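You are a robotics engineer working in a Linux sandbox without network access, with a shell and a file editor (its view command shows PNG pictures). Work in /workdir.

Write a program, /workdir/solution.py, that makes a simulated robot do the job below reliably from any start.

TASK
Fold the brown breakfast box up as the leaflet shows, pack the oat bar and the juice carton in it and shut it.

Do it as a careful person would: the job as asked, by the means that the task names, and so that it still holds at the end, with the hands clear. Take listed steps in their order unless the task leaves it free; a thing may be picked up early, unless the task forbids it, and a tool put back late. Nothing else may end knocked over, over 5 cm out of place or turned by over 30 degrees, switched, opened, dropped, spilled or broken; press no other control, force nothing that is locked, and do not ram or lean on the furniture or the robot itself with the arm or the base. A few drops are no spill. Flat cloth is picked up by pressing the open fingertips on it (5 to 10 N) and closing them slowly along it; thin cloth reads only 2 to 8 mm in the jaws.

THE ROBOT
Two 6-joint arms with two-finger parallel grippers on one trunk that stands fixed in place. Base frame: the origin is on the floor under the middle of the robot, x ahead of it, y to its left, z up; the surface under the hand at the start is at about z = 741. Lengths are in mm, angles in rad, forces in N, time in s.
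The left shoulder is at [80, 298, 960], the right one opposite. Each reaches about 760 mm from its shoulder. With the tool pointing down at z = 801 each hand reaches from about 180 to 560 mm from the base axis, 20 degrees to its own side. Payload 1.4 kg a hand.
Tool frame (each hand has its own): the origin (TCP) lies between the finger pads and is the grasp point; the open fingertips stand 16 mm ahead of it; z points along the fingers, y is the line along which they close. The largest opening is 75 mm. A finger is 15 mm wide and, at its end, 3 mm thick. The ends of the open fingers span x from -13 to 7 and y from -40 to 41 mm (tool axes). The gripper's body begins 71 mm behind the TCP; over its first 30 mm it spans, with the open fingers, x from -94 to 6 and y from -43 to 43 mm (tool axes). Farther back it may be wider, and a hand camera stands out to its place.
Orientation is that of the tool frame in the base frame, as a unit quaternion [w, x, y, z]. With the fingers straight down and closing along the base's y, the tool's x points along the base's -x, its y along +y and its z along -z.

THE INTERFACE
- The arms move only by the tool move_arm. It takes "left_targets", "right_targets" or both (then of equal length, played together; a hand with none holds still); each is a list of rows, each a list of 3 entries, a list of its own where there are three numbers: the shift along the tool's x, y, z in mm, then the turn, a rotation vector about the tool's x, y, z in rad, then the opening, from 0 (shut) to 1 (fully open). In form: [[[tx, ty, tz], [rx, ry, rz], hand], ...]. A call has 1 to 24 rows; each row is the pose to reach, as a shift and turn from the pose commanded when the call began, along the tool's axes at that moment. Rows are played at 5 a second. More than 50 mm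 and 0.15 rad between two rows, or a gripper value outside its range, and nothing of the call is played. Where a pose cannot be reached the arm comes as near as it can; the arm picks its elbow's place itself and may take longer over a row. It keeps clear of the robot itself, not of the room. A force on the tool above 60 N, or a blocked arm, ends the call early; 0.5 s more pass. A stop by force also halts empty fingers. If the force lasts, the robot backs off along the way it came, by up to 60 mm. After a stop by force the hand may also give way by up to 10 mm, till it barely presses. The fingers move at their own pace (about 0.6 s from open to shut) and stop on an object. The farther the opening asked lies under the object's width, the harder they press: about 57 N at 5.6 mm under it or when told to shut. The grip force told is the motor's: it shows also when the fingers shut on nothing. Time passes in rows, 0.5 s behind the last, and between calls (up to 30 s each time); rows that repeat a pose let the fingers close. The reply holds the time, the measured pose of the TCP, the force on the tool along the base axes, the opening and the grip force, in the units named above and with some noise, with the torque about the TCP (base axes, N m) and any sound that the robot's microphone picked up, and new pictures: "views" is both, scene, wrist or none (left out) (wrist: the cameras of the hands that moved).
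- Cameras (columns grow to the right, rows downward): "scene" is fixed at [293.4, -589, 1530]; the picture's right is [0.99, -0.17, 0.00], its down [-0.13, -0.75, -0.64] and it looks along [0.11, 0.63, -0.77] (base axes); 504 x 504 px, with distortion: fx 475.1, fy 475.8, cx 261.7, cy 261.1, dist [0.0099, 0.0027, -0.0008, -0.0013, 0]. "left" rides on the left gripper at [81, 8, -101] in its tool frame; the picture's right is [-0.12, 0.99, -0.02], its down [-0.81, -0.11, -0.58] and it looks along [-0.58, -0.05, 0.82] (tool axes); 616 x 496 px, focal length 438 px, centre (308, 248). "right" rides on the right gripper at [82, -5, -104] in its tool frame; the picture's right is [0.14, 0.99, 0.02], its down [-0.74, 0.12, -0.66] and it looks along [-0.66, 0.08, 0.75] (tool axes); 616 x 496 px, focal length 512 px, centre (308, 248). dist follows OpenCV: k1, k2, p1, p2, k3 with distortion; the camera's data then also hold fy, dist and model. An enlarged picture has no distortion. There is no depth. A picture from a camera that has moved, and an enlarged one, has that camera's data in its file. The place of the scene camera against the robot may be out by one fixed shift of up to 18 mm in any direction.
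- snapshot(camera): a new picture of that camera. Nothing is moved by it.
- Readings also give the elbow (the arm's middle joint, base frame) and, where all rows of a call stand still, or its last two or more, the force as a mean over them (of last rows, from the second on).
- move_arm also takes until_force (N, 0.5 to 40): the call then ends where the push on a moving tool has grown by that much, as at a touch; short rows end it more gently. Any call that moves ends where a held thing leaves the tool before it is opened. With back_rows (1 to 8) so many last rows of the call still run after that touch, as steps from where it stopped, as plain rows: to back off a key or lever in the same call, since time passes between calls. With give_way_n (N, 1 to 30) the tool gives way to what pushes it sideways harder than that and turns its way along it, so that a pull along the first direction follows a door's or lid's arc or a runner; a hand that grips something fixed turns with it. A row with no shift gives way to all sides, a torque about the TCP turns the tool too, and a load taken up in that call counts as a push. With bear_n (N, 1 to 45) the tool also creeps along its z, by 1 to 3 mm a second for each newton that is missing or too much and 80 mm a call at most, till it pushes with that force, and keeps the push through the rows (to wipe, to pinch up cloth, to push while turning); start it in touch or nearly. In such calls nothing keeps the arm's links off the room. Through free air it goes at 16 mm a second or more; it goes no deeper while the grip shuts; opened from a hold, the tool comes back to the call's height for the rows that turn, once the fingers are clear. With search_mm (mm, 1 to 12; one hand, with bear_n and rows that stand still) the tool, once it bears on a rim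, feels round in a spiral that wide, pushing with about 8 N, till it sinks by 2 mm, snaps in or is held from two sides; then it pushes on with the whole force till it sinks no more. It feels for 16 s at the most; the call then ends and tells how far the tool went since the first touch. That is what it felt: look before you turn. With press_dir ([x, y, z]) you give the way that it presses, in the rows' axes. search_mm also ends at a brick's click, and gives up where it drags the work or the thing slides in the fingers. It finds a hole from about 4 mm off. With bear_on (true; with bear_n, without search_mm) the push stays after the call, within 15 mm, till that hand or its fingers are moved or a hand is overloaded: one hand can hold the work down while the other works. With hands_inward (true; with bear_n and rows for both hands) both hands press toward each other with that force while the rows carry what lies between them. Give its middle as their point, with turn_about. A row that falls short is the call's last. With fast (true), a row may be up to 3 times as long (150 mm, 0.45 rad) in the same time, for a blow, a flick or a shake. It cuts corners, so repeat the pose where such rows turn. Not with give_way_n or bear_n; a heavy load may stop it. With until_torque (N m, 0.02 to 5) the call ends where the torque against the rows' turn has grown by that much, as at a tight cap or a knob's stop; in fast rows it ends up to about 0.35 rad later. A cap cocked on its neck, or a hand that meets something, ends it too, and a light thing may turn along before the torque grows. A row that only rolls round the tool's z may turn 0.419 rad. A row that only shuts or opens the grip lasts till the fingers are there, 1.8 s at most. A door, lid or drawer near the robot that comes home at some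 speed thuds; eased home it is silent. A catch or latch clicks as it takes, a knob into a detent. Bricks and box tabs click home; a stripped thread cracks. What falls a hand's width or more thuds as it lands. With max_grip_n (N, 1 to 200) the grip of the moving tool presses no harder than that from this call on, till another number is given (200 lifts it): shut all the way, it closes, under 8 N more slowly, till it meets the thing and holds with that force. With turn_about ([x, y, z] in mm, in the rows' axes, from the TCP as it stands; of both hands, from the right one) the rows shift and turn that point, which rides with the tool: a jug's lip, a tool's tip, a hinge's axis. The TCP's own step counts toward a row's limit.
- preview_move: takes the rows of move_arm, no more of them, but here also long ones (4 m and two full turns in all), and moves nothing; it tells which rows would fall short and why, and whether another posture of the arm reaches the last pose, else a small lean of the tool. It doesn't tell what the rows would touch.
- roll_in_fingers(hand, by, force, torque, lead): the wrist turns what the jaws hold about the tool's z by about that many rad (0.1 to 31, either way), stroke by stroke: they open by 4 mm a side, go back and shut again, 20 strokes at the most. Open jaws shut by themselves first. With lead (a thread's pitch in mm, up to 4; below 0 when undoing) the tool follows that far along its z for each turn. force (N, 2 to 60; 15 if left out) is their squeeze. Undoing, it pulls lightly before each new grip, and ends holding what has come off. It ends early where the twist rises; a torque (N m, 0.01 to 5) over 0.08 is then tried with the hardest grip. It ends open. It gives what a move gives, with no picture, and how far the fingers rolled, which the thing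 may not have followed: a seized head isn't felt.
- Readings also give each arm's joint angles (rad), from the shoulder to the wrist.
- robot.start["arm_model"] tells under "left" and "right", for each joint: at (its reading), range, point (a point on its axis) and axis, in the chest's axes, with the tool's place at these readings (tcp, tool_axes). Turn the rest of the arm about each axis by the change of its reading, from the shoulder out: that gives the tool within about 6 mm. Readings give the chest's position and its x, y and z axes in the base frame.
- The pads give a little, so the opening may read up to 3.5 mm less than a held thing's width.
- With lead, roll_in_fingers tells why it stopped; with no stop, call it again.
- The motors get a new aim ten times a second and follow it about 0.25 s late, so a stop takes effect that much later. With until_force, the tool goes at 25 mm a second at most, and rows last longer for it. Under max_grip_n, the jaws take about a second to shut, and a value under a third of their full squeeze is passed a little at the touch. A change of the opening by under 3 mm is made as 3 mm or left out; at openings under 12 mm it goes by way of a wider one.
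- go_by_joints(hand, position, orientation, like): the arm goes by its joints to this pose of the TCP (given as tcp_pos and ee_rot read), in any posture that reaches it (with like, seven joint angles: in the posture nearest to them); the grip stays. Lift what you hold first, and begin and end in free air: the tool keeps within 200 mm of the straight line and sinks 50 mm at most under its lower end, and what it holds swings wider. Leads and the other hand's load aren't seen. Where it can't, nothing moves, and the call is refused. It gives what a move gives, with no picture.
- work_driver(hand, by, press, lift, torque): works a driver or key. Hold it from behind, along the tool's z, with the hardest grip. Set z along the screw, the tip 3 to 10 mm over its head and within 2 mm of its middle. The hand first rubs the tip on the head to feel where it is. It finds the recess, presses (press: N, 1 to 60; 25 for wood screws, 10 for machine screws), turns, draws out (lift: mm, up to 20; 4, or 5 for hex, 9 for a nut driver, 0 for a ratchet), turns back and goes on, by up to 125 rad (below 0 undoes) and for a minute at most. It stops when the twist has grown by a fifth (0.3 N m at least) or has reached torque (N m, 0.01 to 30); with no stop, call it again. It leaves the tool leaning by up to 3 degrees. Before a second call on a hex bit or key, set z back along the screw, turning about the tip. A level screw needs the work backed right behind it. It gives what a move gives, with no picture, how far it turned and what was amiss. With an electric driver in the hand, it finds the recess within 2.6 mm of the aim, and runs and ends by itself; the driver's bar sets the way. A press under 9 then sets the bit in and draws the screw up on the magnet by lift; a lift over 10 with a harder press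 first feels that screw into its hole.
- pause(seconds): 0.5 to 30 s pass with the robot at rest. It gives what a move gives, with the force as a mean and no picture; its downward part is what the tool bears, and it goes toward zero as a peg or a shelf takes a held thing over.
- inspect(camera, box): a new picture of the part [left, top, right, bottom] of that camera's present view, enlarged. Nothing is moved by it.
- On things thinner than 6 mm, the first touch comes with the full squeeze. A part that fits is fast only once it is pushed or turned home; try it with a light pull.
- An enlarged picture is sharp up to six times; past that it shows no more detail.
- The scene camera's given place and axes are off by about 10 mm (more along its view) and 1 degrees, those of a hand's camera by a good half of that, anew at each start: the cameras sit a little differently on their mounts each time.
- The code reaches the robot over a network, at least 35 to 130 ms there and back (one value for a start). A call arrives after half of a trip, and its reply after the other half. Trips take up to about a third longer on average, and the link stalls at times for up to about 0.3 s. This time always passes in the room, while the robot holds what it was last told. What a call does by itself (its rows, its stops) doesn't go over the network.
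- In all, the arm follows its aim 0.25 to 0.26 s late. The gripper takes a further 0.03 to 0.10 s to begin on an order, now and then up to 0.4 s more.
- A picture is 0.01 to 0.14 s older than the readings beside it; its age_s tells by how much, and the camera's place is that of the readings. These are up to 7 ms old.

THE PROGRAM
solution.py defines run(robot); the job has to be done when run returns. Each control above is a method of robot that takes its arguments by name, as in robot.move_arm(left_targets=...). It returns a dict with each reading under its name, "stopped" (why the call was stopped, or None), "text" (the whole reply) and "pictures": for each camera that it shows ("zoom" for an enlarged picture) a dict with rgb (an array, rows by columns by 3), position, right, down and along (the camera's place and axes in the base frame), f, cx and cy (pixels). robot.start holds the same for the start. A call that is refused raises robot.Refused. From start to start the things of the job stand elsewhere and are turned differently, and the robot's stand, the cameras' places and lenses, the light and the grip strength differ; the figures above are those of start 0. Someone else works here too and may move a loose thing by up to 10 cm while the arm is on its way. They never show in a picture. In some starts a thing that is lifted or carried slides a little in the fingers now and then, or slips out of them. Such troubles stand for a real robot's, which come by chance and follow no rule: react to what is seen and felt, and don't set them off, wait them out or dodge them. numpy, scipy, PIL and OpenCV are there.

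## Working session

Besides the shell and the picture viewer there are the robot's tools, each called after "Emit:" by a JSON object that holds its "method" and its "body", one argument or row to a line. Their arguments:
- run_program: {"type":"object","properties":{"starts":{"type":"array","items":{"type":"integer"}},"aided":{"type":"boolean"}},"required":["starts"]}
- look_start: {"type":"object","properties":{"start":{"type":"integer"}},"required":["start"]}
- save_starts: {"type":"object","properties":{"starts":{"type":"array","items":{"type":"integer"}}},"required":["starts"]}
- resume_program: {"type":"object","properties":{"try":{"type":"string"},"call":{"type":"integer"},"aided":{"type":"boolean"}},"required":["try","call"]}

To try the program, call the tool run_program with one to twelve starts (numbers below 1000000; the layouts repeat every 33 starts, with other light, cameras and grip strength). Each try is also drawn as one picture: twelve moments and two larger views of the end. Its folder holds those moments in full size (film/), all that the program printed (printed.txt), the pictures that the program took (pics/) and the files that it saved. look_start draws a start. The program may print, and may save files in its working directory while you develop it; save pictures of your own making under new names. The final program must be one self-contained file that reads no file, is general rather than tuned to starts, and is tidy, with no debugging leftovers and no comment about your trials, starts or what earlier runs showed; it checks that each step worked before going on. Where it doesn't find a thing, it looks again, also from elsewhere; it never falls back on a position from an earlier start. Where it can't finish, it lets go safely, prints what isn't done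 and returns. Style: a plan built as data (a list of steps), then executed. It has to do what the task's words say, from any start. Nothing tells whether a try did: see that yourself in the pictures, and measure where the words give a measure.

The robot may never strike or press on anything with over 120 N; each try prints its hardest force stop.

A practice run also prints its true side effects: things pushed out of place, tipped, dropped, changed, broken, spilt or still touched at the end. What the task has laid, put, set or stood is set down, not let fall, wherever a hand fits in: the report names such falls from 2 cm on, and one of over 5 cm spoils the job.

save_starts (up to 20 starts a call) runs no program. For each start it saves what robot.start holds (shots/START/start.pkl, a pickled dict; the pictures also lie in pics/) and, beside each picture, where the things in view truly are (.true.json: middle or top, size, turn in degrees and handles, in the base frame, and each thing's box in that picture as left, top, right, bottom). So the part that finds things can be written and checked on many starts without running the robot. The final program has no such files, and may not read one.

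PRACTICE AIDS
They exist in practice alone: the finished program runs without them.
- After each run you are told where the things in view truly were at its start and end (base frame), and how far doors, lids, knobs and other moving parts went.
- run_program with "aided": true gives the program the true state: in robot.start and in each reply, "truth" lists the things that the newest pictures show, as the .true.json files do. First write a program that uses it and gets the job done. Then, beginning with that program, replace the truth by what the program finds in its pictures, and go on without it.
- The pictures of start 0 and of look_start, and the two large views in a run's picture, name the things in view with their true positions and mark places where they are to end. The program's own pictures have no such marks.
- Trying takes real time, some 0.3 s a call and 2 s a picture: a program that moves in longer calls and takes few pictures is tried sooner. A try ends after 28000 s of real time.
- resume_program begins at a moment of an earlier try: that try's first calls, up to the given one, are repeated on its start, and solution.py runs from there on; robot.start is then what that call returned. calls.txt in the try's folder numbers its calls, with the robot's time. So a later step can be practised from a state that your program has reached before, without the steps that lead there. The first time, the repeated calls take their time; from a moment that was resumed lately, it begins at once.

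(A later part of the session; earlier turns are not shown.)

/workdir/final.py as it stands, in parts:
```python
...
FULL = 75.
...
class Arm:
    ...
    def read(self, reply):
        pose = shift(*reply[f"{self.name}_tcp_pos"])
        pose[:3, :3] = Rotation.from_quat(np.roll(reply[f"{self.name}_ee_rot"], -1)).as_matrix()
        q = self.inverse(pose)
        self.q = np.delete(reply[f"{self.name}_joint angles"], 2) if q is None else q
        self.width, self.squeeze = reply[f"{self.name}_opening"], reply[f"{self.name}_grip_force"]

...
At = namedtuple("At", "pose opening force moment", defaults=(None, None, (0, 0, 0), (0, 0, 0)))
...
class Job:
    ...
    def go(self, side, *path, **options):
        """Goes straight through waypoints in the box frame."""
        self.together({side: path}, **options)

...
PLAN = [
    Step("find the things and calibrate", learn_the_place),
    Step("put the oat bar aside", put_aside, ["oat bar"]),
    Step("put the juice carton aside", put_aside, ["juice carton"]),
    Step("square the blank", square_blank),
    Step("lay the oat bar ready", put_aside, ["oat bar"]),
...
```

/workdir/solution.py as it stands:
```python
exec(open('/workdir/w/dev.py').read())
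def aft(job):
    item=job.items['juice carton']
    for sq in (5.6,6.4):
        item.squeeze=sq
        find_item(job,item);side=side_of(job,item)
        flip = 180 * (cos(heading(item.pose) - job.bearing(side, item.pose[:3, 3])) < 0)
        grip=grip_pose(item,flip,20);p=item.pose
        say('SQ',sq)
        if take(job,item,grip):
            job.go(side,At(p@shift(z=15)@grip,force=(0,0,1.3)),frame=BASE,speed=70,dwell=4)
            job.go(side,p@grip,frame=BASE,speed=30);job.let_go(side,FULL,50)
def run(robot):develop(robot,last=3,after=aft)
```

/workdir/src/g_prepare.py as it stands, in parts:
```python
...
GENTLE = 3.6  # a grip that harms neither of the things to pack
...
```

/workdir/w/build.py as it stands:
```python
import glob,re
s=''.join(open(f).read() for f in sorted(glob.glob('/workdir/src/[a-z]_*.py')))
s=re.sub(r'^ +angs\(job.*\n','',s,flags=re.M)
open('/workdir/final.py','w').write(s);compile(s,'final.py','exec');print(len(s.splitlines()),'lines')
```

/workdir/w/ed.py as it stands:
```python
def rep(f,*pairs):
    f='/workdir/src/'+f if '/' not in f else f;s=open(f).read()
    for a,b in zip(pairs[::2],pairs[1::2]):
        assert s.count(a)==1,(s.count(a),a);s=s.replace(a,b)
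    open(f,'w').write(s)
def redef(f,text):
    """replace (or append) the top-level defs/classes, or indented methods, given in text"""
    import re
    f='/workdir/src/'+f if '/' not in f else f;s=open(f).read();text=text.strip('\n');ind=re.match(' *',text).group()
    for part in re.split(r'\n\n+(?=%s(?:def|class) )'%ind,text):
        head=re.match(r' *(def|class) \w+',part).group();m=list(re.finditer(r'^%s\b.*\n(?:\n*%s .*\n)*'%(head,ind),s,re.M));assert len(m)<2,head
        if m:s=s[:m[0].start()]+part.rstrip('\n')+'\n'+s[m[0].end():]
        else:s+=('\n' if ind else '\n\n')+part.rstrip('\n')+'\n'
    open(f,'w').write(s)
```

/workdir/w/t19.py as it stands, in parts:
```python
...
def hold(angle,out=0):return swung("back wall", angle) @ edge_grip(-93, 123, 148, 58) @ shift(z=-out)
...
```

Emit:
{"method": "run_program", "body": {
  "starts": [86,65,87,112,61,89],
  "aided": true
}}

```text
start 86: the program ran to its end; ended at 423 s after 259 calls; force stops 0; side effects: none; picture: runs/196_start86/film.png
truly, at the start (base frame, mm): brown breakfast box middle [355.0, 125.0, 732.0], turned -83.0 degrees; oat bar middle [249.0, 452.0, 739.0], turned -122.0 degrees; brown breakfast box inside top [359.0, 126.0, 733.0], turned -83.0 degrees; juice carton middle [422.0, -290.0, 746.0], turned -113.0 degrees; brown breakfast box left front ear middle [240.0, 247.0, 732.0], turned to -0.0 degrees (shut 90.0, open 0.0); brown breakfast box left wall top middle [333.0, 305.0, 732.0], turned to 0.0 degrees (shut 90.0, open 0.0); brown breakfast box left outer wall middle [337.0, 267.0, 732.0], turned to 0.0 degrees (shut 90.0, open 0.0); brown breakfast box left inner wall middle [328.0, 342.0, 732.0], turned to 0.0 degrees (shut 90.0, open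 0.0); brown breakfast box left back ear middle [437.0, 272.0, 732.0], turned to 0.0 degrees (shut 90.0, open 0.0); brown breakfast box front wall middle [255.0, 113.0, 732.0], turned to 0.0 degrees (shut 90.0, open 0.0); brown breakfast box back wall middle [456.0, 138.0, 732.0], turned to -0.0 degrees (shut 90.0, open 0.0); brown breakfast box left lid wing middle [540.0, 273.0, 732.0], turned to 0.0 degrees (shut 90.0, open 0.0); brown breakfast box right front ear middle [273.0, -21.0, 732.0], turned to -0.0 degrees (shut 90.0, open 0.0); brown breakfast box lid middle [554.0, 150.0, 732.0], turned to 0.0 degrees (shut 90.0, open 0.0); brown breakfast box right outer wall middle [373.0, -16.0, 732.0], turned to 0.0 degrees (shut 90.0, open 0.0); brown breakfast box right back ear middle [471.0, 4.0, 732.0], turned to 0.0 degrees (shut 90.0, open 0.0)
truly, at the end (base frame, mm): brown breakfast box middle [355.0, 125.0, 732.0], turned -83.0 degrees; oat bar middle [487.0, 365.0, 739.0], turned -172.0 degrees; brown breakfast box inside top [359.0, 126.0, 733.0], turned -83.0 degrees; juice carton middle [548.0, -337.0, 746.0], turned -94.0 degrees; brown breakfast box left back ear middle [437.0, 272.0, 732.0], turned to 0.0 degrees (shut 90.0, open 0.0); brown breakfast box left lid wing middle [540.0, 273.0, 732.0], turned to 0.0 degrees (shut 90.0, open 0.0); brown breakfast box left wall top middle [333.0, 305.0, 732.0], turned to 0.0 degrees (shut 90.0, open 0.0); brown breakfast box left inner wall middle [328.0, 342.0, 732.0], turned to 0.0 degrees (shut 90.0, open 0.0); brown breakfast box left outer wall middle [337.0, 267.0, 732.0], turned to 0.0 degrees (shut 90.0, open 0.0); brown breakfast box back wall middle [456.0, 138.0, 732.0], turned to -0.0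 degrees (shut 90.0, open 0.0); brown breakfast box lid middle [554.0, 150.0, 732.0], turned to 0.0 degrees (shut 90.0, open 0.0); brown breakfast box left front ear middle [240.0, 247.0, 732.0], turned to -0.0 degrees (shut 90.0, open 0.0); brown breakfast box right inner wall middle [382.0, -91.0, 732.0], turned to 0.0 degrees (shut 90.0, open 0.0); brown breakfast box tuck flap middle [649.0, 162.0, 732.0], turned to -0.0 degrees (shut 90.0, open 0.0); brown breakfast box right wall top middle [378.0, -54.0, 732.0], turned to 0.0 degrees (shut 90.0, open 0.0); brown breakfast box front wall middle [255.0, 113.0, 732.0], turned to 0.0 degrees (shut 90.0, open 0.0)
truly, parts that move: brown breakfast box left front ear turns from 90 (shut) to 0 (open) degrees: -0 at the start, -0 to -0 on the way, -0 at the end; brown breakfast box left wall top turns from 90 (shut) to 0 (open) degrees: 0 at the start, 0 to 0 on the way, 0 at the end; brown breakfast box left outer wall turns from 90 (shut) to 0 (open) degrees: 0 at the start, 0 to 0 on the way, 0 at the end; brown breakfast box left inner wall turns from 90 (shut) to 0 (open) degrees: 0 at the start, 0 to 0 on the way, 0 at the end; brown breakfast box left back ear turns from 90 (shut) to 0 (open) degrees: 0 at the start, 0 to 0 on the way, 0 at the end; brown breakfast box front wall turns from 90 (shut) to 0 (open) degrees: 0 at the start, 0 to 0 on the way, 0 at the end; brown breakfast box back wall turns from 90 (shut) to 0 (open) degrees: -0 at the start, -0 to -0 on the way, -0 at the end; brown breakfast box left lid wing turns from 90 (shut) to 0 (open) degrees: 0 at the start, 0 to 0 on the way, 0 at the end
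done 292s

start 65: the program ran to its end; ended at 484 s after 278 calls; force stops 0; side effects: none; picture: runs/196_start65/film.png
truly, at the start (base frame, mm): brown breakfast box middle [400.0, -14.0, 751.0], turned -47.0 degrees; oat bar middle [465.0, 452.0, 758.0], turned -157.0 degrees; brown breakfast box inside top [403.0, -11.0, 752.0], turned -47.0 degrees; juice carton middle [308.0, -319.0, 764.0], turned -14.0 degrees; brown breakfast box front wall middle [326.0, -83.0, 751.0], turned to 0.0 degrees (shut 90.0, open 0.0); brown breakfast box left back ear middle [381.0, 153.0, 751.0], turned to 0.0 degrees (shut 90.0, open 0.0); brown breakfast box left wall top middle [277.0, 118.0, 751.0], turned to 0.0 degrees (shut 90.0, open 0.0); brown breakfast box left inner wall middle [251.0, 145.0, 751.0], turned to 0.0 degrees (shut 90.0, open 0.0); brown breakfast box left outer wall middle [302.0, 91.0, 751.0], turned to 0.0 degrees (shut 90.0, open 0.0); brown breakfast box left lid wing middle [463.0, 214.0, 751.0], turned to 0.0 degrees (shut 90.0, open 0.0); brown breakfast box right front ear middle [419.0, -181.0, 751.0], turned to -0.0 degrees (shut 90.0, open 0.0); brown breakfast box left front ear middle [235.0, 17.0, 751.0], turned to -0.0 degrees (shut 90.0, open 0.0); brown breakfast box back wall middle [474.0, 55.0, 751.0], turned to -0.0 degrees (shut 90.0, open 0.0); brown breakfast box right outer wall middle [498.0, -118.0, 751.0], turned to 0.0 degrees (shut 90.0, open 0.0); brown breakfast box lid middle [547.0, 123.0, 751.0], turned to 0.0 degrees (shut 90.0, open 0.0); brown breakfast box right wall top middle [524.0, -146.0, 751.0], turned to 0.0 degrees (shut 90.0, open 0.0)
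truly, at the end (base frame, mm): brown breakfast box middle [400.0, -14.0, 751.0], turned -47.0 degrees; oat bar middle [587.0, 331.0, 758.0], turned -176.0 degrees; juice carton middle [575.0, -334.0, 764.0], turned 86.0 degrees; brown breakfast box left lid wing middle [463.0, 214.0, 751.0], turned to 0.0 degrees (shut 90.0, open 0.0); brown breakfast box tuck flap middle [617.0, 188.0, 751.0], turned to -0.0 degrees (shut 90.0, open 0.0); brown breakfast box right front ear middle [419.0, -181.0, 751.0], turned to -0.0 degrees (shut 90.0, open 0.0); brown breakfast box lid middle [547.0, 123.0, 751.0], turned to 0.0 degrees (shut 90.0, open 0.0); brown breakfast box left back ear middle [381.0, 153.0, 751.0], turned to 0.0 degrees (shut 90.0, open 0.0); brown breakfast box back wall middle [474.0, 55.0, 751.0], turned to -0.0 degrees (shut 90.0, open 0.0); brown breakfast box right back ear middle [565.0, -44.0, 751.0], turned to 0.0 degrees (shut 90.0, open 0.0); brown breakfast box right lid wing middle [631.0, 34.0, 751.0], turned to 0.0 degrees (shut 90.0, open 0.0); brown breakfast box left outer wall middle [302.0, 91.0, 751.0], turned to 0.0 degrees (shut 90.0, open 0.0); brown breakfast box left wall top middle [277.0, 118.0, 751.0], turned to 0.0 degrees (shut 90.0, open 0.0); brown breakfast box left inner wall middle [251.0, 145.0, 751.0], turned to 0.0 degrees (shut 90.0, open 0.0); brown breakfast box front wall middle [326.0, -83.0, 751.0], turned to 0.0 degrees (shut 90.0, open 0.0); brown breakfast box left front ear middle [235.0, 17.0, 751.0], turned to -0.0 degrees (shut 90.0, open 0.0)
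truly, parts that move: brown breakfast box front wall turns from 90 (shut) to 0 (open) degrees: 0 at the start, 0 to 0 on the way, 0 at the end; brown breakfast box left back ear turns from 90 (shut) to 0 (open) degrees: 0 at the start, 0 to 0 on the way, 0 at the end; brown breakfast box left wall top turns from 90 (shut) to 0 (open) degrees: 0 at the start, 0 to 0 on the way, 0 at the end; brown breakfast box left inner wall turns from 90 (shut) to 0 (open) degrees: 0 at the start, 0 to 0 on the way, 0 at the end; brown breakfast box left outer wall turns from 90 (shut) to 0 (open) degrees: 0 at the start, 0 to 0 on the way, 0 at the end; brown breakfast box left lid wing turns from 90 (shut) to 0 (open) degrees: 0 at the start, 0 to 0 on the way, 0 at the end; brown breakfast box right front ear turns from 90 (shut) to 0 (open) degrees: -0 at the start, -0 to -0 on the way, -0 at the end; brown breakfast box left front ear turns from 90 (shut) to 0 (open) degrees: -0 at the start, -0 to -0 on the way, -0 at the end
done 318s

start 87: the program ran to its end; ended at 455 s after 285 calls; force stops 0; side effects: none; picture: runs/196_start87/film.png
truly, at the start (base frame, mm): brown breakfast box middle [317.0, 22.0, 739.0], turned -84.0 degrees; oat bar middle [375.0, -324.0, 748.0], turned 105.0 degrees; brown breakfast box inside top [321.0, 23.0, 741.0], turned -84.0 degrees; juice carton middle [535.0, 376.0, 753.0], turned -129.0 degrees; brown breakfast box right wall top middle [334.0, -158.0, 739.0], turned to 0.0 degrees (shut 90.0, open 0.0); brown breakfast box right inner wall middle [338.0, -195.0, 739.0], turned to 0.0 degrees (shut 90.0, open 0.0); brown breakfast box right outer wall middle [331.0, -120.0, 739.0], turned to 0.0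 degrees (shut 90.0, open 0.0); brown breakfast box right back ear middle [429.0, -102.0, 739.0], turned to 0.0 degrees (shut 90.0, open 0.0); brown breakfast box right front ear middle [231.0, -122.0, 739.0], turned to -0.0 degrees (shut 90.0, open 0.0); brown breakfast box right lid wing middle [529.0, -81.0, 739.0], turned to 0.0 degrees (shut 90.0, open 0.0); brown breakfast box back wall middle [418.0, 32.0, 739.0], turned to -0.0 degrees (shut 90.0, open 0.0); brown breakfast box front wall middle [217.0, 13.0, 739.0], turned to 0.0 degrees (shut 90.0, open 0.0); brown breakfast box lid middle [517.0, 42.0, 739.0], turned to -0.0 degrees (shut 90.0, open 0.0); brown breakfast box left inner wall middle [296.0, 239.0, 739.0], turned to 0.0 degrees (shut 90.0, open 0.0); brown breakfast box left wall top middle [300.0, 202.0, 739.0], turned to 0.0 degrees (shut 90.0, open 0.0); brown breakfast box tuck flap middle [612.0, 51.0, 739.0], turned to -0.0 degrees (shut 90.0, open 0.0)
truly, at the end (base frame, mm): brown breakfast box middle [317.0, 22.0, 739.0], turned -84.0 degrees; oat bar middle [585.0, -334.0, 748.0], turned 176.0 degrees; brown breakfast box inside top [321.0, 23.0, 741.0], turned -84.0 degrees; juice carton middle [585.0, 333.0, 753.0], turned -86.0 degrees; brown breakfast box left lid wing middle [506.0, 164.0, 739.0], turned to 0.0 degrees (shut 90.0, open 0.0); brown breakfast box right inner wall middle [338.0, -195.0, 739.0], turned to 0.0 degrees (shut 90.0, open 0.0); brown breakfast box right back ear middle [429.0, -102.0, 739.0], turned to 0.0 degrees (shut 90.0, open 0.0); brown breakfast box right lid wing middle [529.0, -81.0, 739.0], turned to 0.0 degrees (shut 90.0, open 0.0); brown breakfast box right wall top middle [334.0, -158.0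, 739.0], turned to 0.0 degrees (shut 90.0, open 0.0); brown breakfast box right outer wall middle [331.0, -120.0, 739.0], turned to 0.0 degrees (shut 90.0, open 0.0); brown breakfast box left inner wall middle [296.0, 239.0, 739.0], turned to 0.0 degrees (shut 90.0, open 0.0); brown breakfast box tuck flap middle [612.0, 51.0, 739.0], turned to -0.0 degrees (shut 90.0, open 0.0); leaflet middle [784.0, 124.0, 871.0], turned -83.0 degrees; brown breakfast box lid middle [517.0, 42.0, 739.0], turned to -0.0 degrees (shut 90.0, open 0.0); brown breakfast box back wall middle [418.0, 32.0, 739.0], turned to -0.0 degrees (shut 90.0, open 0.0); brown breakfast box right front ear middle [231.0, -122.0, 739.0], turned to -0.0 degrees (shut 90.0, open 0.0)
truly, parts that move: brown breakfast box right wall top turns from 90 (shut) to 0 (open) degrees: 0 at the start, 0 to 0 on the way, 0 at the end; brown breakfast box right inner wall turns from 90 (shut) to 0 (open) degrees: 0 at the start, 0 to 0 on the way, 0 at the end; brown breakfast box right outer wall turns from 90 (shut) to 0 (open) degrees: 0 at the start, 0 to 0 on the way, 0 at the end; brown breakfast box right back ear turns from 90 (shut) to 0 (open) degrees: 0 at the start, 0 to 0 on the way, 0 at the end; brown breakfast box right front ear turns from 90 (shut) to 0 (open) degrees: -0 at the start, -0 to -0 on the way, -0 at the end; brown breakfast box right lid wing turns from 90 (shut) to 0 (open) degrees: 0 at the start, 0 to 0 on the way, 0 at the end; brown breakfast box back wall turns from 90 (shut) to 0 (open) degrees: -0 at the start, -0 to -0 on the way, -0 at the end; brown breakfast box front wall turns from 90 (shut) to 0 (open) degrees: 0 at the start, 0 to 0 on the way, 0 at the end
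done 307s

start 112: the program ran to its end; ended at 477 s after 292 calls; force stops 0; side effects: none; picture: runs/196_start112/film.png
truly, at the start (base frame, mm): brown breakfast box middle [352.0, -46.0, 735.0], turned -90.0 degrees; oat bar middle [434.0, 348.0, 742.0], turned -64.0 degrees; brown breakfast box inside top [356.0, -46.0, 736.0], turned -90.0 degrees; juice carton middle [430.0, -437.0, 750.0], turned -149.0 degrees; brown breakfast box right wall top middle [354.0, -226.0, 735.0], turned to 0.0 degrees (shut 90.0, open 0.0); brown breakfast box right outer wall middle [353.0, -189.0, 735.0], turned to 0.0 degrees (shut 90.0, open 0.0); brown breakfast box left outer wall middle [351.0, 97.0, 735.0], turned to 0.0 degrees (shut 90.0, open 0.0); brown breakfast box left wall top middle [351.0, 135.0, 735.0], turned to 0.0 degrees (shut 90.0, open 0.0); brown breakfast box right inner wall middle [354.0, -264.0, 735.0], turned to 0.0 degrees (shut 90.0, open 0.0); brown breakfast box left front ear middle [252.0, 89.0, 735.0], turned to -0.0 degrees (shut 90.0, open 0.0); brown breakfast box left inner wall middle [351.0, 173.0, 735.0], turned to 0.0 degrees (shut 90.0, open 0.0); brown breakfast box right back ear middle [453.0, -180.0, 735.0], turned to 0.0 degrees (shut 90.0, open 0.0); brown breakfast box left back ear middle [451.0, 90.0, 735.0], turned to 0.0 degrees (shut 90.0, open 0.0); brown breakfast box front wall middle [252.0, -46.0, 735.0], turned to 0.0 degrees (shut 90.0, open 0.0); brown breakfast box back wall middle [453.0, -45.0, 735.0], turned to -0.0 degrees (shut 90.0, open 0.0); brown breakfast box right lid wing middle [555.0, -167.0, 735.0], turned to 0.0 degrees (shut 90.0, open 0.0)
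truly, at the end (base frame, mm): brown breakfast box middle [352.0, -46.0, 735.0], turned -90.0 degrees; oat bar middle [581.0, 339.0, 742.0], turned 4.0 degrees; juice carton middle [580.0, -325.0, 750.0], turned -92.0 degrees; brown breakfast box right lid wing middle [555.0, -167.0, 735.0], turned to 0.0 degrees (shut 90.0, open 0.0); brown breakfast box right back ear middle [453.0, -180.0, 735.0], turned to 0.0 degrees (shut 90.0, open 0.0); brown breakfast box right inner wall middle [354.0, -264.0, 735.0], turned to 0.0 degrees (shut 90.0, open 0.0); brown breakfast box right wall top middle [354.0, -226.0, 735.0], turned to 0.0 degrees (shut 90.0, open 0.0); brown breakfast box left inner wall middle [351.0, 173.0, 735.0], turned to 0.0 degrees (shut 90.0, open 0.0); brown breakfast box right outer wall middle [353.0, -189.0, 735.0], turned to 0.0 degrees (shut 90.0, open 0.0); brown breakfast box left back ear middle [451.0, 90.0, 735.0], turned to 0.0 degrees (shut 90.0, open 0.0); brown breakfast box left lid wing middle [553.0, 79.0, 735.0], turned to 0.0 degrees (shut 90.0, open 0.0); brown breakfast box left wall top middle [351.0, 135.0, 735.0], turned to 0.0 degrees (shut 90.0, open 0.0); brown breakfast box lid middle [553.0, -44.0, 735.0], turned to -0.0 degrees (shut 90.0, open 0.0); brown breakfast box tuck flap middle [649.0, -43.0, 735.0], turned to -0.0 degrees (shut 90.0, open 0.0); brown breakfast box left outer wall middle [351.0, 97.0, 735.0], turned to 0.0 degrees (shut 90.0, open 0.0); brown breakfast box back wall middle [453.0, -45.0, 735.0], turned to -0.0 degrees (shut 90.0, open 0.0)
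truly, parts that move: brown breakfast box right wall top turns from 90 (shut) to 0 (open) degrees: 0 at the start, 0 to 0 on the way, 0 at the end; brown breakfast box right outer wall turns from 90 (shut) to 0 (open) degrees: 0 at the start, 0 to 0 on the way, 0 at the end; brown breakfast box left outer wall turns from 90 (shut) to 0 (open) degrees: 0 at the start, 0 to 0 on the way, 0 at the end; brown breakfast box left wall top turns from 90 (shut) to 0 (open) degrees: 0 at the start, 0 to 0 on the way, 0 at the end; brown breakfast box right inner wall turns from 90 (shut) to 0 (open) degrees: 0 at the start, 0 to 0 on the way, 0 at the end; brown breakfast box left front ear turns from 90 (shut) to 0 (open) degrees: -0 at the start, -0 to -0 on the way, -0 at the end; brown breakfast box left inner wall turns from 90 (shut) to 0 (open) degrees: 0 at the start, 0 to 0 on the way, 0 at the end; brown breakfast box right back ear turns from 90 (shut) to 0 (open) degrees: 0 at the start, 0 to 0 on the way, 0 at the end
done 318s

start 61: the program ran to its end; ended at 387 s after 216 calls; force stops 0; side effects: none; picture: runs/196_start61/film.png
truly, at the start (base frame, mm): brown breakfast box middle [427.0, -83.0, 733.0], turned -97.0 degrees; oat bar middle [682.0, 243.0, 740.0], turned -1.0 degrees; brown breakfast box inside top [431.0, -84.0, 734.0], turned -97.0 degrees; juice carton middle [351.0, -364.0, 746.0], turned 95.0 degrees; brown breakfast box right front ear middle [312.0, -206.0, 733.0], turned to -0.0 degrees (shut 90.0, open 0.0); brown breakfast box right outer wall middle [410.0, -225.0, 733.0], turned to 0.0 degrees (shut 90.0, open 0.0); brown breakfast box right wall top middle [405.0, -263.0, 733.0], turned to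 0.0 degrees (shut 90.0, open 0.0); brown breakfast box front wall middle [327.0, -72.0, 733.0], turned to 0.0 degrees (shut 90.0, open 0.0); brown breakfast box right inner wall middle [401.0, -300.0, 733.0], turned to 0.0 degrees (shut 90.0, open 0.0); brown breakfast box right back ear middle [510.0, -229.0, 733.0], turned to 0.0 degrees (shut 90.0, open 0.0); brown breakfast box back wall middle [527.0, -95.0, 733.0], turned to -0.0 degrees (shut 90.0, open 0.0); brown breakfast box left front ear middle [344.0, 62.0, 733.0], turned to -0.0 degrees (shut 90.0, open 0.0); brown breakfast box left outer wall middle [444.0, 59.0, 733.0], turned to 0.0 degrees (shut 90.0, open 0.0); brown breakfast box right lid wing middle [612.0, -230.0, 733.0], turned to 0.0 degrees (shut 90.0, open 0.0); brown breakfast box lid middle [626.0, -107.0, 733.0], turned to -0.0 degrees (shut 90.0, open 0.0); brown breakfast box left back ear middle [542.0, 39.0, 733.0], turned to 0.0 degrees (shut 90.0, open 0.0)
truly, at the end (base frame, mm): brown breakfast box middle [427.0, -83.0, 733.0], turned -97.0 degrees; oat bar middle [581.0, 330.0, 740.0], turned 3.0 degrees; brown breakfast box inside top [431.0, -84.0, 734.0], turned -97.0 degrees; juice carton middle [574.0, -336.0, 746.0], turned 85.0 degrees; brown breakfast box right back ear middle [510.0, -229.0, 733.0], turned to 0.0 degrees (shut 90.0, open 0.0); brown breakfast box right lid wing middle [612.0, -230.0, 733.0], turned to 0.0 degrees (shut 90.0, open 0.0); brown breakfast box right inner wall middle [401.0, -300.0, 733.0], turned to 0.0 degrees (shut 90.0, open 0.0); brown breakfast box right wall top middle [405.0, -263.0, 733.0], turned to 0.0 degrees (shut 90.0, open 0.0); brown breakfast box right outer wall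 middle [410.0, -225.0, 733.0], turned to 0.0 degrees (shut 90.0, open 0.0); brown breakfast box left inner wall middle [453.0, 133.0, 733.0], turned to 0.0 degrees (shut 90.0, open 0.0); brown breakfast box lid middle [626.0, -107.0, 733.0], turned to -0.0 degrees (shut 90.0, open 0.0); brown breakfast box back wall middle [527.0, -95.0, 733.0], turned to -0.0 degrees (shut 90.0, open 0.0); brown breakfast box tuck flap middle [721.0, -119.0, 733.0], turned to -0.0 degrees (shut 90.0, open 0.0); brown breakfast box right front ear middle [312.0, -206.0, 733.0], turned to -0.0 degrees (shut 90.0, open 0.0); brown breakfast box left outer wall middle [444.0, 59.0, 733.0], turned to 0.0 degrees (shut 90.0, open 0.0); brown breakfast box left back ear middle [542.0, 39.0, 733.0], turned to 0.0 degrees (shut 90.0, open 0.0)
truly, parts that move: brown breakfast box right front ear turns from 90 (shut) to 0 (open) degrees: -0 at the start, -0 to -0 on the way, -0 at the end; brown breakfast box right outer wall turns from 90 (shut) to 0 (open) degrees: 0 at the start, 0 to 0 on the way, 0 at the end; brown breakfast box right wall top turns from 90 (shut) to 0 (open) degrees: 0 at the start, 0 to 0 on the way, 0 at the end; brown breakfast box front wall turns from 90 (shut) to 0 (open) degrees: 0 at the start, 0 to 0 on the way, 0 at the end; brown breakfast box right inner wall turns from 90 (shut) to 0 (open) degrees: 0 at the start, 0 to 0 on the way, 0 at the end; brown breakfast box right back ear turns from 90 (shut) to 0 (open) degrees: 0 at the start, 0 to 0 on the way, 0 at the end; brown breakfast box back wall turns from 90 (shut) to 0 (open) degrees: -0 at the start, -0 to -0 on the way, -0 at the end; brown breakfast box left front ear turns from 90 (shut) to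 0 (open) degrees: -0 at the start, -0 to -0 on the way, -0 at the end
done 265s

start 89: the program ran to its end; ended at 480 s after 301 calls; force stops 0; side effects: none; picture: runs/196_start89/film.png
truly, at the start (base frame, mm): brown breakfast box middle [415.0, 57.0, 740.0], turned -139.0 degrees; oat bar middle [526.0, -319.0, 748.0], turned 18.0 degrees; brown breakfast box inside top [418.0, 54.0, 742.0], turned -139.0 degrees; juice carton middle [360.0, 367.0, 754.0], turned -147.0 degrees; brown breakfast box front wall middle [348.0, 132.0, 740.0], turned to 0.0 degrees (shut 90.0, open 0.0); brown breakfast box right wall top middle [279.0, -63.0, 740.0], turned to 0.0 degrees (shut 90.0, open 0.0); brown breakfast box right back ear middle [380.0, -107.0, 740.0], turned to 0.0 degrees (shut 90.0, open 0.0); brown breakfast box right outer wall middle [308.0, -38.0, 740.0], turned to 0.0 degrees (shut 90.0, open 0.0); brown breakfast box right inner wall middle [252.0, -88.0, 740.0], turned to 0.0 degrees (shut 90.0, open 0.0); brown breakfast box left front ear middle [450.0, 221.0, 740.0], turned to -0.0 degrees (shut 90.0, open 0.0); brown breakfast box right lid wing middle [456.0, -176.0, 740.0], turned to 0.0 degrees (shut 90.0, open 0.0); brown breakfast box right front ear middle [248.0, 42.0, 740.0], turned to -0.0 degrees (shut 90.0, open 0.0); brown breakfast box left outer wall middle [522.0, 151.0, 740.0], turned to 0.0 degrees (shut 90.0, open 0.0); brown breakfast box back wall middle [482.0, -19.0, 740.0], turned to -0.0 degrees (shut 90.0, open 0.0); brown breakfast box left wall top middle [551.0, 176.0, 740.0], turned to 0.0 degrees (shut 90.0, open 0.0); brown breakfast box left inner wall middle [579.0, 201.0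, 740.0], turned to 0.0 degrees (shut 90.0, open 0.0)
truly, at the end (base frame, mm): brown breakfast box middle [415.0, 57.0, 740.0], turned -139.0 degrees; oat bar middle [597.0, -337.0, 748.0], turned -4.0 degrees; brown breakfast box inside top [418.0, 54.0, 742.0], turned -139.0 degrees; juice carton middle [589.0, 333.0, 754.0], turned -87.0 degrees; brown breakfast box left inner wall middle [579.0, 201.0, 740.0], turned to 0.0 degrees (shut 90.0, open 0.0); brown breakfast box left wall top middle [551.0, 176.0, 740.0], turned to 0.0 degrees (shut 90.0, open 0.0); brown breakfast box left front ear middle [450.0, 221.0, 740.0], turned to -0.0 degrees (shut 90.0, open 0.0); brown breakfast box left outer wall middle [522.0, 151.0, 740.0], turned to 0.0 degrees (shut 90.0, open 0.0); brown breakfast box right lid wing middle [456.0, -176.0, 740.0], turned to 0.0 degrees (shut 90.0, open 0.0); brown breakfast box tuck flap middle [611.0, -165.0, 740.0], turned to -0.0 degrees (shut 90.0, open 0.0); brown breakfast box lid middle [548.0, -94.0, 740.0], turned to 0.0 degrees (shut 90.0, open 0.0); brown breakfast box left back ear middle [582.0, 71.0, 740.0], turned to 0.0 degrees (shut 90.0, open 0.0); brown breakfast box front wall middle [348.0, 132.0, 740.0], turned to 0.0 degrees (shut 90.0, open 0.0); brown breakfast box right back ear middle [380.0, -107.0, 740.0], turned to 0.0 degrees (shut 90.0, open 0.0); brown breakfast box back wall middle [482.0, -19.0, 740.0], turned to -0.0 degrees (shut 90.0, open 0.0); brown breakfast box right outer wall middle [308.0, -38.0, 740.0], turned to 0.0 degrees (shut 90.0, open 0.0)
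truly, parts that move: brown breakfast box front wall turns from 90 (shut) to 0 (open) degrees: 0 at the start, 0 to 0 on the way, 0 at the end; brown breakfast box right wall top turns from 90 (shut) to 0 (open) degrees: 0 at the start, 0 to 0 on the way, 0 at the end; brown breakfast box right back ear turns from 90 (shut) to 0 (open) degrees: 0 at the start, 0 to 0 on the way, 0 at the end; brown breakfast box right outer wall turns from 90 (shut) to 0 (open) degrees: 0 at the start, 0 to 0 on the way, 0 at the end; brown breakfast box right inner wall turns from 90 (shut) to 0 (open) degrees: 0 at the start, 0 to 0 on the way, 0 at the end; brown breakfast box left front ear turns from 90 (shut) to 0 (open) degrees: -0 at the start, -0 to -0 on the way, -0 at the end; brown breakfast box right lid wing turns from 90 (shut) to 0 (open) degrees: 0 at the start, 0 to 0 on the way, 0 at the end; brown breakfast box right front ear turns from 90 (shut) to 0 (open) degrees: -0 at the start, -0 to -0 on the way, -0 at the end
done 322s
```

```bash
cd /workdir && for d in runs/196_start*; do echo $d $(sed -n '/== .*: 2 /,$p' $d/log.txt | grep -E ' g[0-9]|SQ|RETRY|!!| i [0-9]' | sed -E 's/.* w([0-9])/w\1/; s/ +i [0-9]+ juice carton ([0-9.inf]+).*/<\1>/' | tr '\n' ' '); done
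```

```text
runs/196_start112 <0.5> w51.2 g1.2 w50.8 g2.5 w50.5 g4.2 w50.5 g4.6 w50.5 g5.1 w50.5 g4.5 w50.5 g5.2 <0.7> <0.7> SQ 5.6 w51.2 g1.2 w50.8 g2.8 w50.5 g4.3 w50.5 g4.9 w50.5 g5.5 w50.5 g5.1 w50.5 g5.5 w50.5 g5.5 w50.5 g5.1 w50.5 g5.1 w50.5 g5.4 w50.5 g4.8 w50.5 g4.7 w50.5 g5.0 w50.5 g5.3 <0.6> SQ 6.4 w51.5 g1.8 w50.8 g2.7 w50.5 g4.0 w50.5 g4.4 w50.5 g5.1 w50.5 g4.8 w50.5 g5.7 w50.5 g5.1 w50.5 g5.9 w50.5 g5.7 w50.5 g5.2 w50.5 g4.9 w50.5 g5.8 w50.5 g5.6
runs/196_start61 <0.7> <0.9> w46.4 g1.5 w46.2 g4.8 w46.2 g5.3 w46.2 g5.2 <0.7> <0.6> SQ 5.6 w46.4 g1.6 w46.2 g5.5 w46.2 g6.0 w46.2 g6.1 w46.2 g6.1 <0.7> SQ 6.4 w46.4 g1.8 w46.2 g4.9 w46.2 g6.2 w46.2 g6.5 w46.2 g6.2 w46.2 g6.2
runs/196_start65 <1.1> w51.2 g1.7 w51.0 g3.8 w51.0 g5.2 w51.0 g5.4 w51.0 g4.7 <1.2> <1.3> SQ 5.6 w51.5 g3.1 w51.2 g4.6 w51.2 g5.2 w51.0 g5.2 w51.0 g5.3 w51.0 g5.2 w51.0 g5.9 w51.0 g5.3 w51.0 g5.5 <1.0> SQ 6.4 w51.2 g2.3 w51.0 g3.5 w51.0 g5.1 w51.0 g5.4 w50.8 g5.4 w50.8 g5.3 w50.8 g5.0 w50.8 g5.5 w50.8 g5.5 w50.8 g5.0 w50.8 g5.8 w50.8 g5.5 w50.8 g5.1 w50.8 g5.7 w50.8 g5.5
runs/196_start86 <0.9> w51.0 g4.0 w50.8 g5.3 w50.8 g4.9 w50.8 g4.9 <0.5> <0.5> SQ 5.6 w51.1 g2.4 w50.9 g4.1 w50.8 g5.5 w50.8 g5.7 w50.8 g5.3 w50.9 g5.8 <0.5> SQ 6.4 w51.1 g2.2 w51.0 g4.2 w50.9 g5.0 w50.8 g5.6 w50.8 g6.0 w50.8 g6.1 w50.8 g6.2 w50.8 g5.6 w50.8 g5.6 w50.8 g5.2 w50.8 g6.1 w50.8 g6.0 w50.8 g6.1 w50.8 g5.5 w50.8 g5.8 w50.8 g6.0 w50.8 g6.1 w50.8 g5.9 w50.8 g5.2
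runs/196_start87 <0.6> w44.8 g3.9 w44.4 g4.2 w44.2 g4.4 w44.2 g5.4 w44.2 g5.0 w44.2 g5.2 <0.6> <0.6> SQ 5.6 w44.8 g1.7 w44.4 g3.6 w44.2 g4.6 w44.0 g5.0 w44.0 g5.8 w44.0 g5.5 w44.0 g6.0 <0.6> SQ 6.4 w44.6 g2.4 w44.2 g3.9 w44.2 g4.6 w44.0 g5.2 w44.0 g5.4 w44.0 g5.4 w44.0 g6.3 w44.0 g5.5 w44.0 g5.8 w44.0 g6.4 w44.0 g5.9 w44.0 g5.6 w44.0 g5.9 w44.0 g6.5 w44.0 g6.1
runs/196_start89 <0.4> w48.6 g2.1 w48.4 g3.4 w48.2 g4.1 w48.2 g4.6 w48.2 g5.2 w48.2 g4.7 w48.2 g4.6 <0.4> <0.5> SQ 5.6 w48.6 g2.4 w48.4 g2.9 w48.2 g4.1 w48.2 g4.6 w48.2 g4.5 w48.0 g4.9 w48.0 g5.4 w48.0 g5.0 w48.0 g4.8 w48.0 g4.7 w48.0 g5.1 w48.0 g4.6 w48.0 g5.2 w48.0 g4.9 w48.0 g4.7 w48.0 g5.1 w48.0 g4.5 w48.0 g4.7 <0.4> SQ 6.4 w48.6 g2.9 w48.4 g3.4 w48.4 g4.8 w48.2 g4.6 w48.2 g4.8 w48.2 g4.6 w48.2 g4.9 w48.2 g4.7 w48.2 g4.6 w48.2 g4.6 w48.2 g5.2 w48.0 g4.8 w48.0 g5.3
```

```bash
cd /workdir && sed -n 1,70p src/i_sides.py; RUN=195_start60 w/lg '== .*: 8 ' '== .*: 10 ' | cut -c1-200 | tail -22; sed -n 232,372p src/c_arm.py
```

```text
# ------------------------------------------------------------------- the ears and side walls

ENDS = {1: "back", -1: "front"}
# For the right hand, with the ear at 0, 45, 100 and 145 degrees: camera's side, way of the lean, lean.
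EAR_AIMS = {1: [(-115, -14, 54), (-115, -8, 49), (-135, -35, 47), (-148, -67, 42)],
            -1: [(-150, -75, 22), (-135, -37, 42), (-130, -20, 42), (-130, -10, 42)]}


def side_parts(side):
    return [f"{NAMES[side]} {part}" for part in ("outer wall", "wall top", "inner wall", "front ear", "back ear")]


def side_wall_angles(job, side):
    """How far a side wall stands up, and how far its inner part is rolled over."""
    outer, top, inner = (job.box.angles[name] for name in side_parts(side)[:3])
    return outer, top + inner


def fold_ear(job, side, end):
    """Sweeps an ear far into the box with the shut fingers, so that it springs back to about square."""
    def at(angle, out=41, up=20):
        point = apply(swung(ear, angles[wall], angle), (side * (105 + out), end * (66.5 + up), -2.5))
        way = [np.interp(angle, (0, 45, 100, 145), column) for column in zip(*EAR_AIMS[end])]
        return shift(*point) @ mirrored(side, aim(*way))

    wall, ear, angles = f"{ENDS[end]} wall", f"{NAMES[side]} {ENDS[end]} ear", job.box.angles
    arm, start = job.arms[side], angles[ear]
    if start > 79:
        return
    lean_back_wall(job, 86)  # keeps its ear off the floor and the lid's wing clear of the side wall
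    if end > 0:
        approach, pressing = [at(start, 100, 70), at(start - 20, 95, 30), at(start - 35, 45)], At(force=1.5 * Y)
    else:
        approach, pressing = [at(start - 35, 55, 100), at(start - 35, 55)], At()
    job.reach(side, approach[0], 0)
    job.go(side, *approach)
    job.go(side, *map(at, np.linspace(start - 10, 147, 9)), pressing, speed=14, dwell=2)  # a fast wrist trails
    for _ in range(3):
        if end * job.miss(side)[1] < -8:
            arm.insist(.5)
            job.go(side, pressing, dwell=2)
    job.let_crease_set(10)
    arm.relax()
    job.go(side, *map(at, np.linspace(130, 55, 5)), shift(45 * side, 0, 65) @ at(55), speed=80)
    angles.update({ear: 81, wall: min(angles[wall], 88)})
    cover = Cover(job.look(side, (80 * side, 0, 30), {ear: 12, "front wall": 4, "back wall": 2}).views, job.level)
    if cover.score(Box(job.box.pose, {**angles, ear: start})) > cover.score(job.box) + 3:
        angles[ear] = start
    if angles[ear] < 55:
        raise Trouble("the ear does not stay folded")


def side_wall_finger(side, x, y, z, lean, back, opening, force=(0, 0, 0)):
    """A waypoint for the finger that faces the middle of the box, given as for the right hand."""
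    at = one_finger((x, y, z), ry(lean) @ rx(back) @ aim(-90), -X, opening)
    return At(mirrored(side, at.pose), opening, np.multiply(force, (side, 1, 1)))


def rolling(side, inner, down=0, clear=0):
    """A waypoint with one fingertip on the inner wall, and the other by the middle of the upright outer wall."""
    top = min(.85 * inner, 88)
    x, y, z = apply(swung("right inner wall", 90, top, inner - top), (min(210 + inner / 4, 231), 15, -1.5))
    across = 109.5 + np.interp(inner, (70, 90, 120), (11, 8, 0)) - x
    up = max(z - 42 + max(inner - 105, 0) / 4, 0)
    lean = np.degrees(np.arctan2(up, across))
    return side_wall_finger(side, x + clear, y, z, lean, 38, min(np.hypot(across, up), FULL), (-min(down / 2, 1.2), 0, -down))


195_start60
== 209: 8 raise the front wall
211 l [-101 68 61] e[-1.5 -1. 3.1] f[0.4 0.5 -0.3] w2.4 | r [170 -102 33] e[-0.4 -4.4 -2.8] f[-0.5 1.5 -0.1] w50.1
212 r [117 -102 48] e[0.1 2.4 3.4] f[-0.6 0.2 -1.2] w2.1
213 l [-92 68 57] e[-2. 1.1 1.1] f[1. 0.4 -3.3] w2.4 | r [119 -102 19] e[-0.1 1.2 0.9] f[-0.4 0.5 -0.8] w2.1
215 r [127 -59 37] e[1.3 4.3 3. ] f[-0.3 -1.2 -1.6] w2.1
216 r [127 -83 34] e[0.3 -0.8 2.6] f[-0.4 1.1 0.2] w2.1
217 r [127 -83 34] e[-0.1 1.3 4.5] f[0.1 -0.1 -0.1] w25.2
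218 r [383 -202 816] e[4.7 0.3 1.6] f[-1.6 -1.5 0.8] w25.2
 # 222 0.82/513 moved [-2.4 1.6 -0.1] -1.0 ERR [0.1 0.2 0.8] 0.0 fw=51(51) rfe=10(9)
== 222: 9 crease the front wall
224 r [-35 -130 25] e[6.9 -8.7 -5. ] f[-0.7 1.3 0.2] w0.0
225 r [-35 -27 41] e[-0. 0.1 -2.3] f[0.3 3.2 -2.7] w0.0 | l [-91 65 57] e[-1.2 4.2 0.7] f[0.3 -1.3 -0.9] w2.4
226 r [-35 -15 23] e[-1.5 -5.7 9.2] f[-0.6 12.4 -22.7] w0.0 | l [-91 65 57] e[-1.5 4.7 0.2] f[0.3 -2.2 -0.7] w2.4
228 r [-35 -46 54] e[-0.5 18.8 5.8] f[0.1 1.1 0.6] w0.0 | l [-91 65 57] e[-1.4 4.8 0.5] f[0.2 -2.8 -0.7] w2.4
229 r [-35 -110 120] e[-2.3 1.1 3.3] f[0.4 -0.4 -0.2] w0.0 | l [-91 65 57] e[-1.8 3.8 0.6] f[0.6 0.7 -0.7] w2.4
 # 233 0.81/675 moved [0.1 7.7 0.3] 0.8 ERR [-0.2 0.2 1.1] -0.1 fw=97(97) rfe=-43(-44) lfe=-45(-44)
== 233: 10 fold the right back ear in

class Rig:
    """Moves the arms along true poses, making up for their soft joints."""

    def __init__(self, robot):
        self.robot = robot
        self.arms = {side: Arm(side, robot.start) for side in NAMES}
        self.clicks = 0

    def call(self, control, **arguments):
        try:
            reply = getattr(self.robot, control)(**arguments)
        except self.robot.Refused as refusal:
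            raise Trouble(f"{control} was refused: {refusal}") from refusal
        if "left_tcp_pos" in reply:
            for arm in self.arms.values():
                arm.read(reply)
        self.clicks += sum(line.count("click") for line in reply["text"].splitlines() if line.startswith("heard"))
        return reply

    def play(self, rows, laden=False, **options):
        """Sends {arm: [(joint command, opening), ...]} to the robot. `laden` tells that a thing is carried.

        The robot also stops where card merely slides off a finger. The rows then go on from there.
        """
        stops = 0
        while any(rows.values()):
            targets = {}
            for arm, steps in rows.items():
                start = inv(arm.tool(arm.command))
                moves = [(start @ arm.tool(q), opening) for q, opening in steps[:24]]
                targets[f"{arm.name}_targets"] = [[move[:3, 3].tolist(), rotvec(move).tolist(), opening / FULL]
                                                  for move, opening in moves]
            reply = self.call("move_arm", **targets, **options)
            reason = reply["stopped"]
            if not reason:
                rows = self.rows_left(rows, reply["text"])
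                continue
            slid, stops = re.search(r"row (\d+).*held thing", reason), stops + 1
            first, count = int(slid[1]) - 1 if slid else 0, max(map(len, rows.values()))
            rows = {arm: rows.get(arm, [(arm.command, arm.opening)] * count)[first:] for arm in self.arms.values()}
            self.lose_step(rows)
            lost = any(f"{arm.name} hand" in reason and steps[0][1] == 0 and not 1.3 < arm.width < 11
                       for arm, steps in rows.items())
            if not slid or lost or laden or stops > 8:
                self.give_up(rows, reason.split(";")[0])
            lead_in = {arm: [] for arm in rows}
            self.extend(lead_in, {arm: steps[0][0] for arm, steps in rows.items()})
            rows = {arm: [(q, steps[0][1]) for q, _ in lead_in[arm]] + steps for arm, steps in rows.items()}

    def rows_left(self, rows, text):
        """Notes which rows a call has played. It ends at a row that falls short, if only by a lean of the tool."""
        shorts = re.findall(r"(\w+) hand out of reach.*?row (\d+)(.*)", text)
        played = int(shorts[0][1]) if shorts else 24
        for arm, steps in rows.items():
            arm.command = steps[:played][-1][0]
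        short = [arm for arm in rows for name, _, _ in shorts if name == arm.name]
        if any("by 0.0 mm" not in lack for _, _, lack in shorts):
            for arm in short:
                arm.berth = min(arm.berth + 10 * ("robot's body" in text), 20)
            self.lose_step(short)
            self.give_up(rows, "a pose was out of reach")
        for arm in short:
            self.resume_step(arm)
        return {arm: steps[played:] for arm, steps in rows.items()}

    @staticmethod
    def lose_step(arms):
        """Notes that arms no longer follow their last command, but hold where they are."""
        for arm in arms:
            arm.command, arm.in_step = arm.q, False

    @staticmethod
    def give_up(arms, reason):
        for arm in arms:
            arm.halt()
        raise Trouble(reason)

    @staticmethod
    def extend(rows, commands):
        """Adds one command for each arm to the rows, in as many rows as the robot needs for it."""
        last = {arm: rows[arm][-1][0] if rows[arm] else arm.command for arm in rows}
        steps = np.array([apart(arm.tool(last[arm]), arm.tool(commands[arm])) for arm in rows])
        count = int((steps / (46, 8)).max()) + 1
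        for arm in rows:
            rows[arm] += [(q, arm.opening) for q in np.linspace(last[arm], commands[arm], count + 1)[1:]]

    def move(self, paths, frame, speed=150, dwell=0, **options):
        """Takes arms together along straight lines through their waypoints, given in a frame."""
        rows = {arm: [] for arm in paths}
        for index in range(max(map(len, paths.values()))):
            legs, seconds = {}, 0
            for arm, path in paths.items():
                point = path[min(index, len(path) - 1)]
                point = point if isinstance(point, At) else At(point)
                goal = arm.goal if point.pose is None else frame @ point.pose
                wrench = np.r_[frame[:3, :3] @ point.force, frame[:3, :3] @ point.moment]
                arm.opening = arm.opening if point.opening is None else float(point.opening)
                legs[arm] = arm.goal, goal, arm.wrench, wrench
                distance, angle = apart(arm.goal, goal)
                seconds = max(seconds, distance / speed, angle / 35, norm((wrench - arm.wrench)[:3]) / 20)
            for share in np.linspace(0, 1, max(1, int(np.ceil(5 * seconds - .01))) + 1)[1:]:
                commands = {}
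                for arm, (start, goal, before, after) in legs.items():
                    arm.goal = blend(start, goal, share)
                    q = arm.solve(arm.goal, SLACK)
                    if q is None:
                        raise Trouble(f"the {arm.name} arm cannot reach {arm.goal[:3, 3].round()}")
                    commands[arm] = arm.order(q, before + share * (after - before))
                self.extend(rows, commands)
        self.play({arm: steps + steps[-1:] * dwell for arm, steps in rows.items()}, **options)

    def resume_step(self, arm):
        """Gives an arm an absolute command for where it is, so that the relative ones add up again."""
        tool = arm.tool(arm.command)
        self.call("go_by_joints", hand=arm.name, position=tool[:3, 3].tolist(),
                  orientation=np.roll(Rotation.from_matrix(tool[:3, :3]).as_quat(), 1).tolist(),
                  like=np.insert(arm.command, 2, 0).tolist())
        arm.in_step = True

    def travel(self, arm, tip, blocks, opening=None):
        """Takes an arm through free air to a pose, round the blocks and the other arm."""
        end = arm.solve(tip, SLACK)
        if end is None:
            raise Trouble(f"the {arm.name} arm cannot reach {tip[:3, 3].round()}")
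        opening = arm.opening if opening is None else float(opening)
        router = Router(arm, self.arms[-arm.side], blocks, max(opening, arm.opening))
        route = router.route(arm.wanted, end)
        if not arm.in_step:
            self.resume_step(arm)
        rows, arm.opening, arm.goal, arm.trim = {arm: []}, opening, tip, np.zeros(6)
        for via in route:
            start = arm.wanted
            count = int(max(router.length(start, via) / 26, norm(via - start) / .1)) + 3
            for share in (1 - cos(np.linspace(0, 180, count)[1:])) / 2:
                self.extend(rows, {arm: arm.order(start + share * (via - start), np.zeros(6))})
        self.play({arm: rows[arm] + rows[arm][-1:]})

    def settle(self, arm):
        """Works off what a hand still lacks of its goal."""
        for _ in range(2):
```

```bash
cd /workdir && cat > w/e2.py <<'EOF'
exec(open('w/ed.py').read())
redef('g_prepare.py','''
def clasp(job, side, width, squeeze):
    """Closes the jaws on a soft thing till they just reach a squeeze.

    The jaws make no stroke under 3 mm, and one that starts from a light touch can crush a carton, whatever their limit.
    So each stroke starts from clear of the thing, and ends 1 mm narrower than the last, or a little more for a firm hold.
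    """
    arm, firmer = job.arms[side], np.interp(squeeze, (4.6, 5.6, 6.4), (0, .3, .5))
    job.go(side, At(opening=width + 4), dwell=3, max_grip_n=GENTLE)
    for _ in range(18):
        if arm.squeeze > squeeze:
            return
        for opening in arm.width + np.array([6, 2, -.1]) - firmer * (arm.squeeze > GENTLE):
            job.go(side, At(opening=min(opening, FULL)), dwell=1, max_grip_n=200)
''')
EOF
python w/e2.py && mkdir -p bak/s19 && cp src/*.py bak/s19/ && python w/build.py && cp final.py solution.py && python -c "
import ast;s=open('solution.py').read();ast.parse(s);print(len(s.splitlines()));exec(s);print(len(PLAN))" && head -30 solution.py
```

```text
2292 lines
2292
26
"""Folds the breakfast box, packs the oat bar and the juice carton in it and shuts it.

Lengths are in mm, forces in N, joint angles in rad and all other angles in degrees. Poses are
4 x 4 matrices. The box frame has its origin on the table under the middle of the box's floor,
X toward its right wall, Y toward its lid and Z up. `side` is +1 for right and -1 for left.
"""
import copy
import itertools
import re
from collections import namedtuple
from contextlib import suppress
from functools import partial

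import cv2
import numpy as np
from numpy.linalg import inv, norm
from scipy.optimize import least_squares, nnls
from scipy.spatial.transform import Rotation


class Trouble(Exception):
    """A step cannot be carried out as planned."""


# ---------------------------------------------------------------------------------- geometry

def sin(degrees):
    return np.sin(np.radians(degrees))
```

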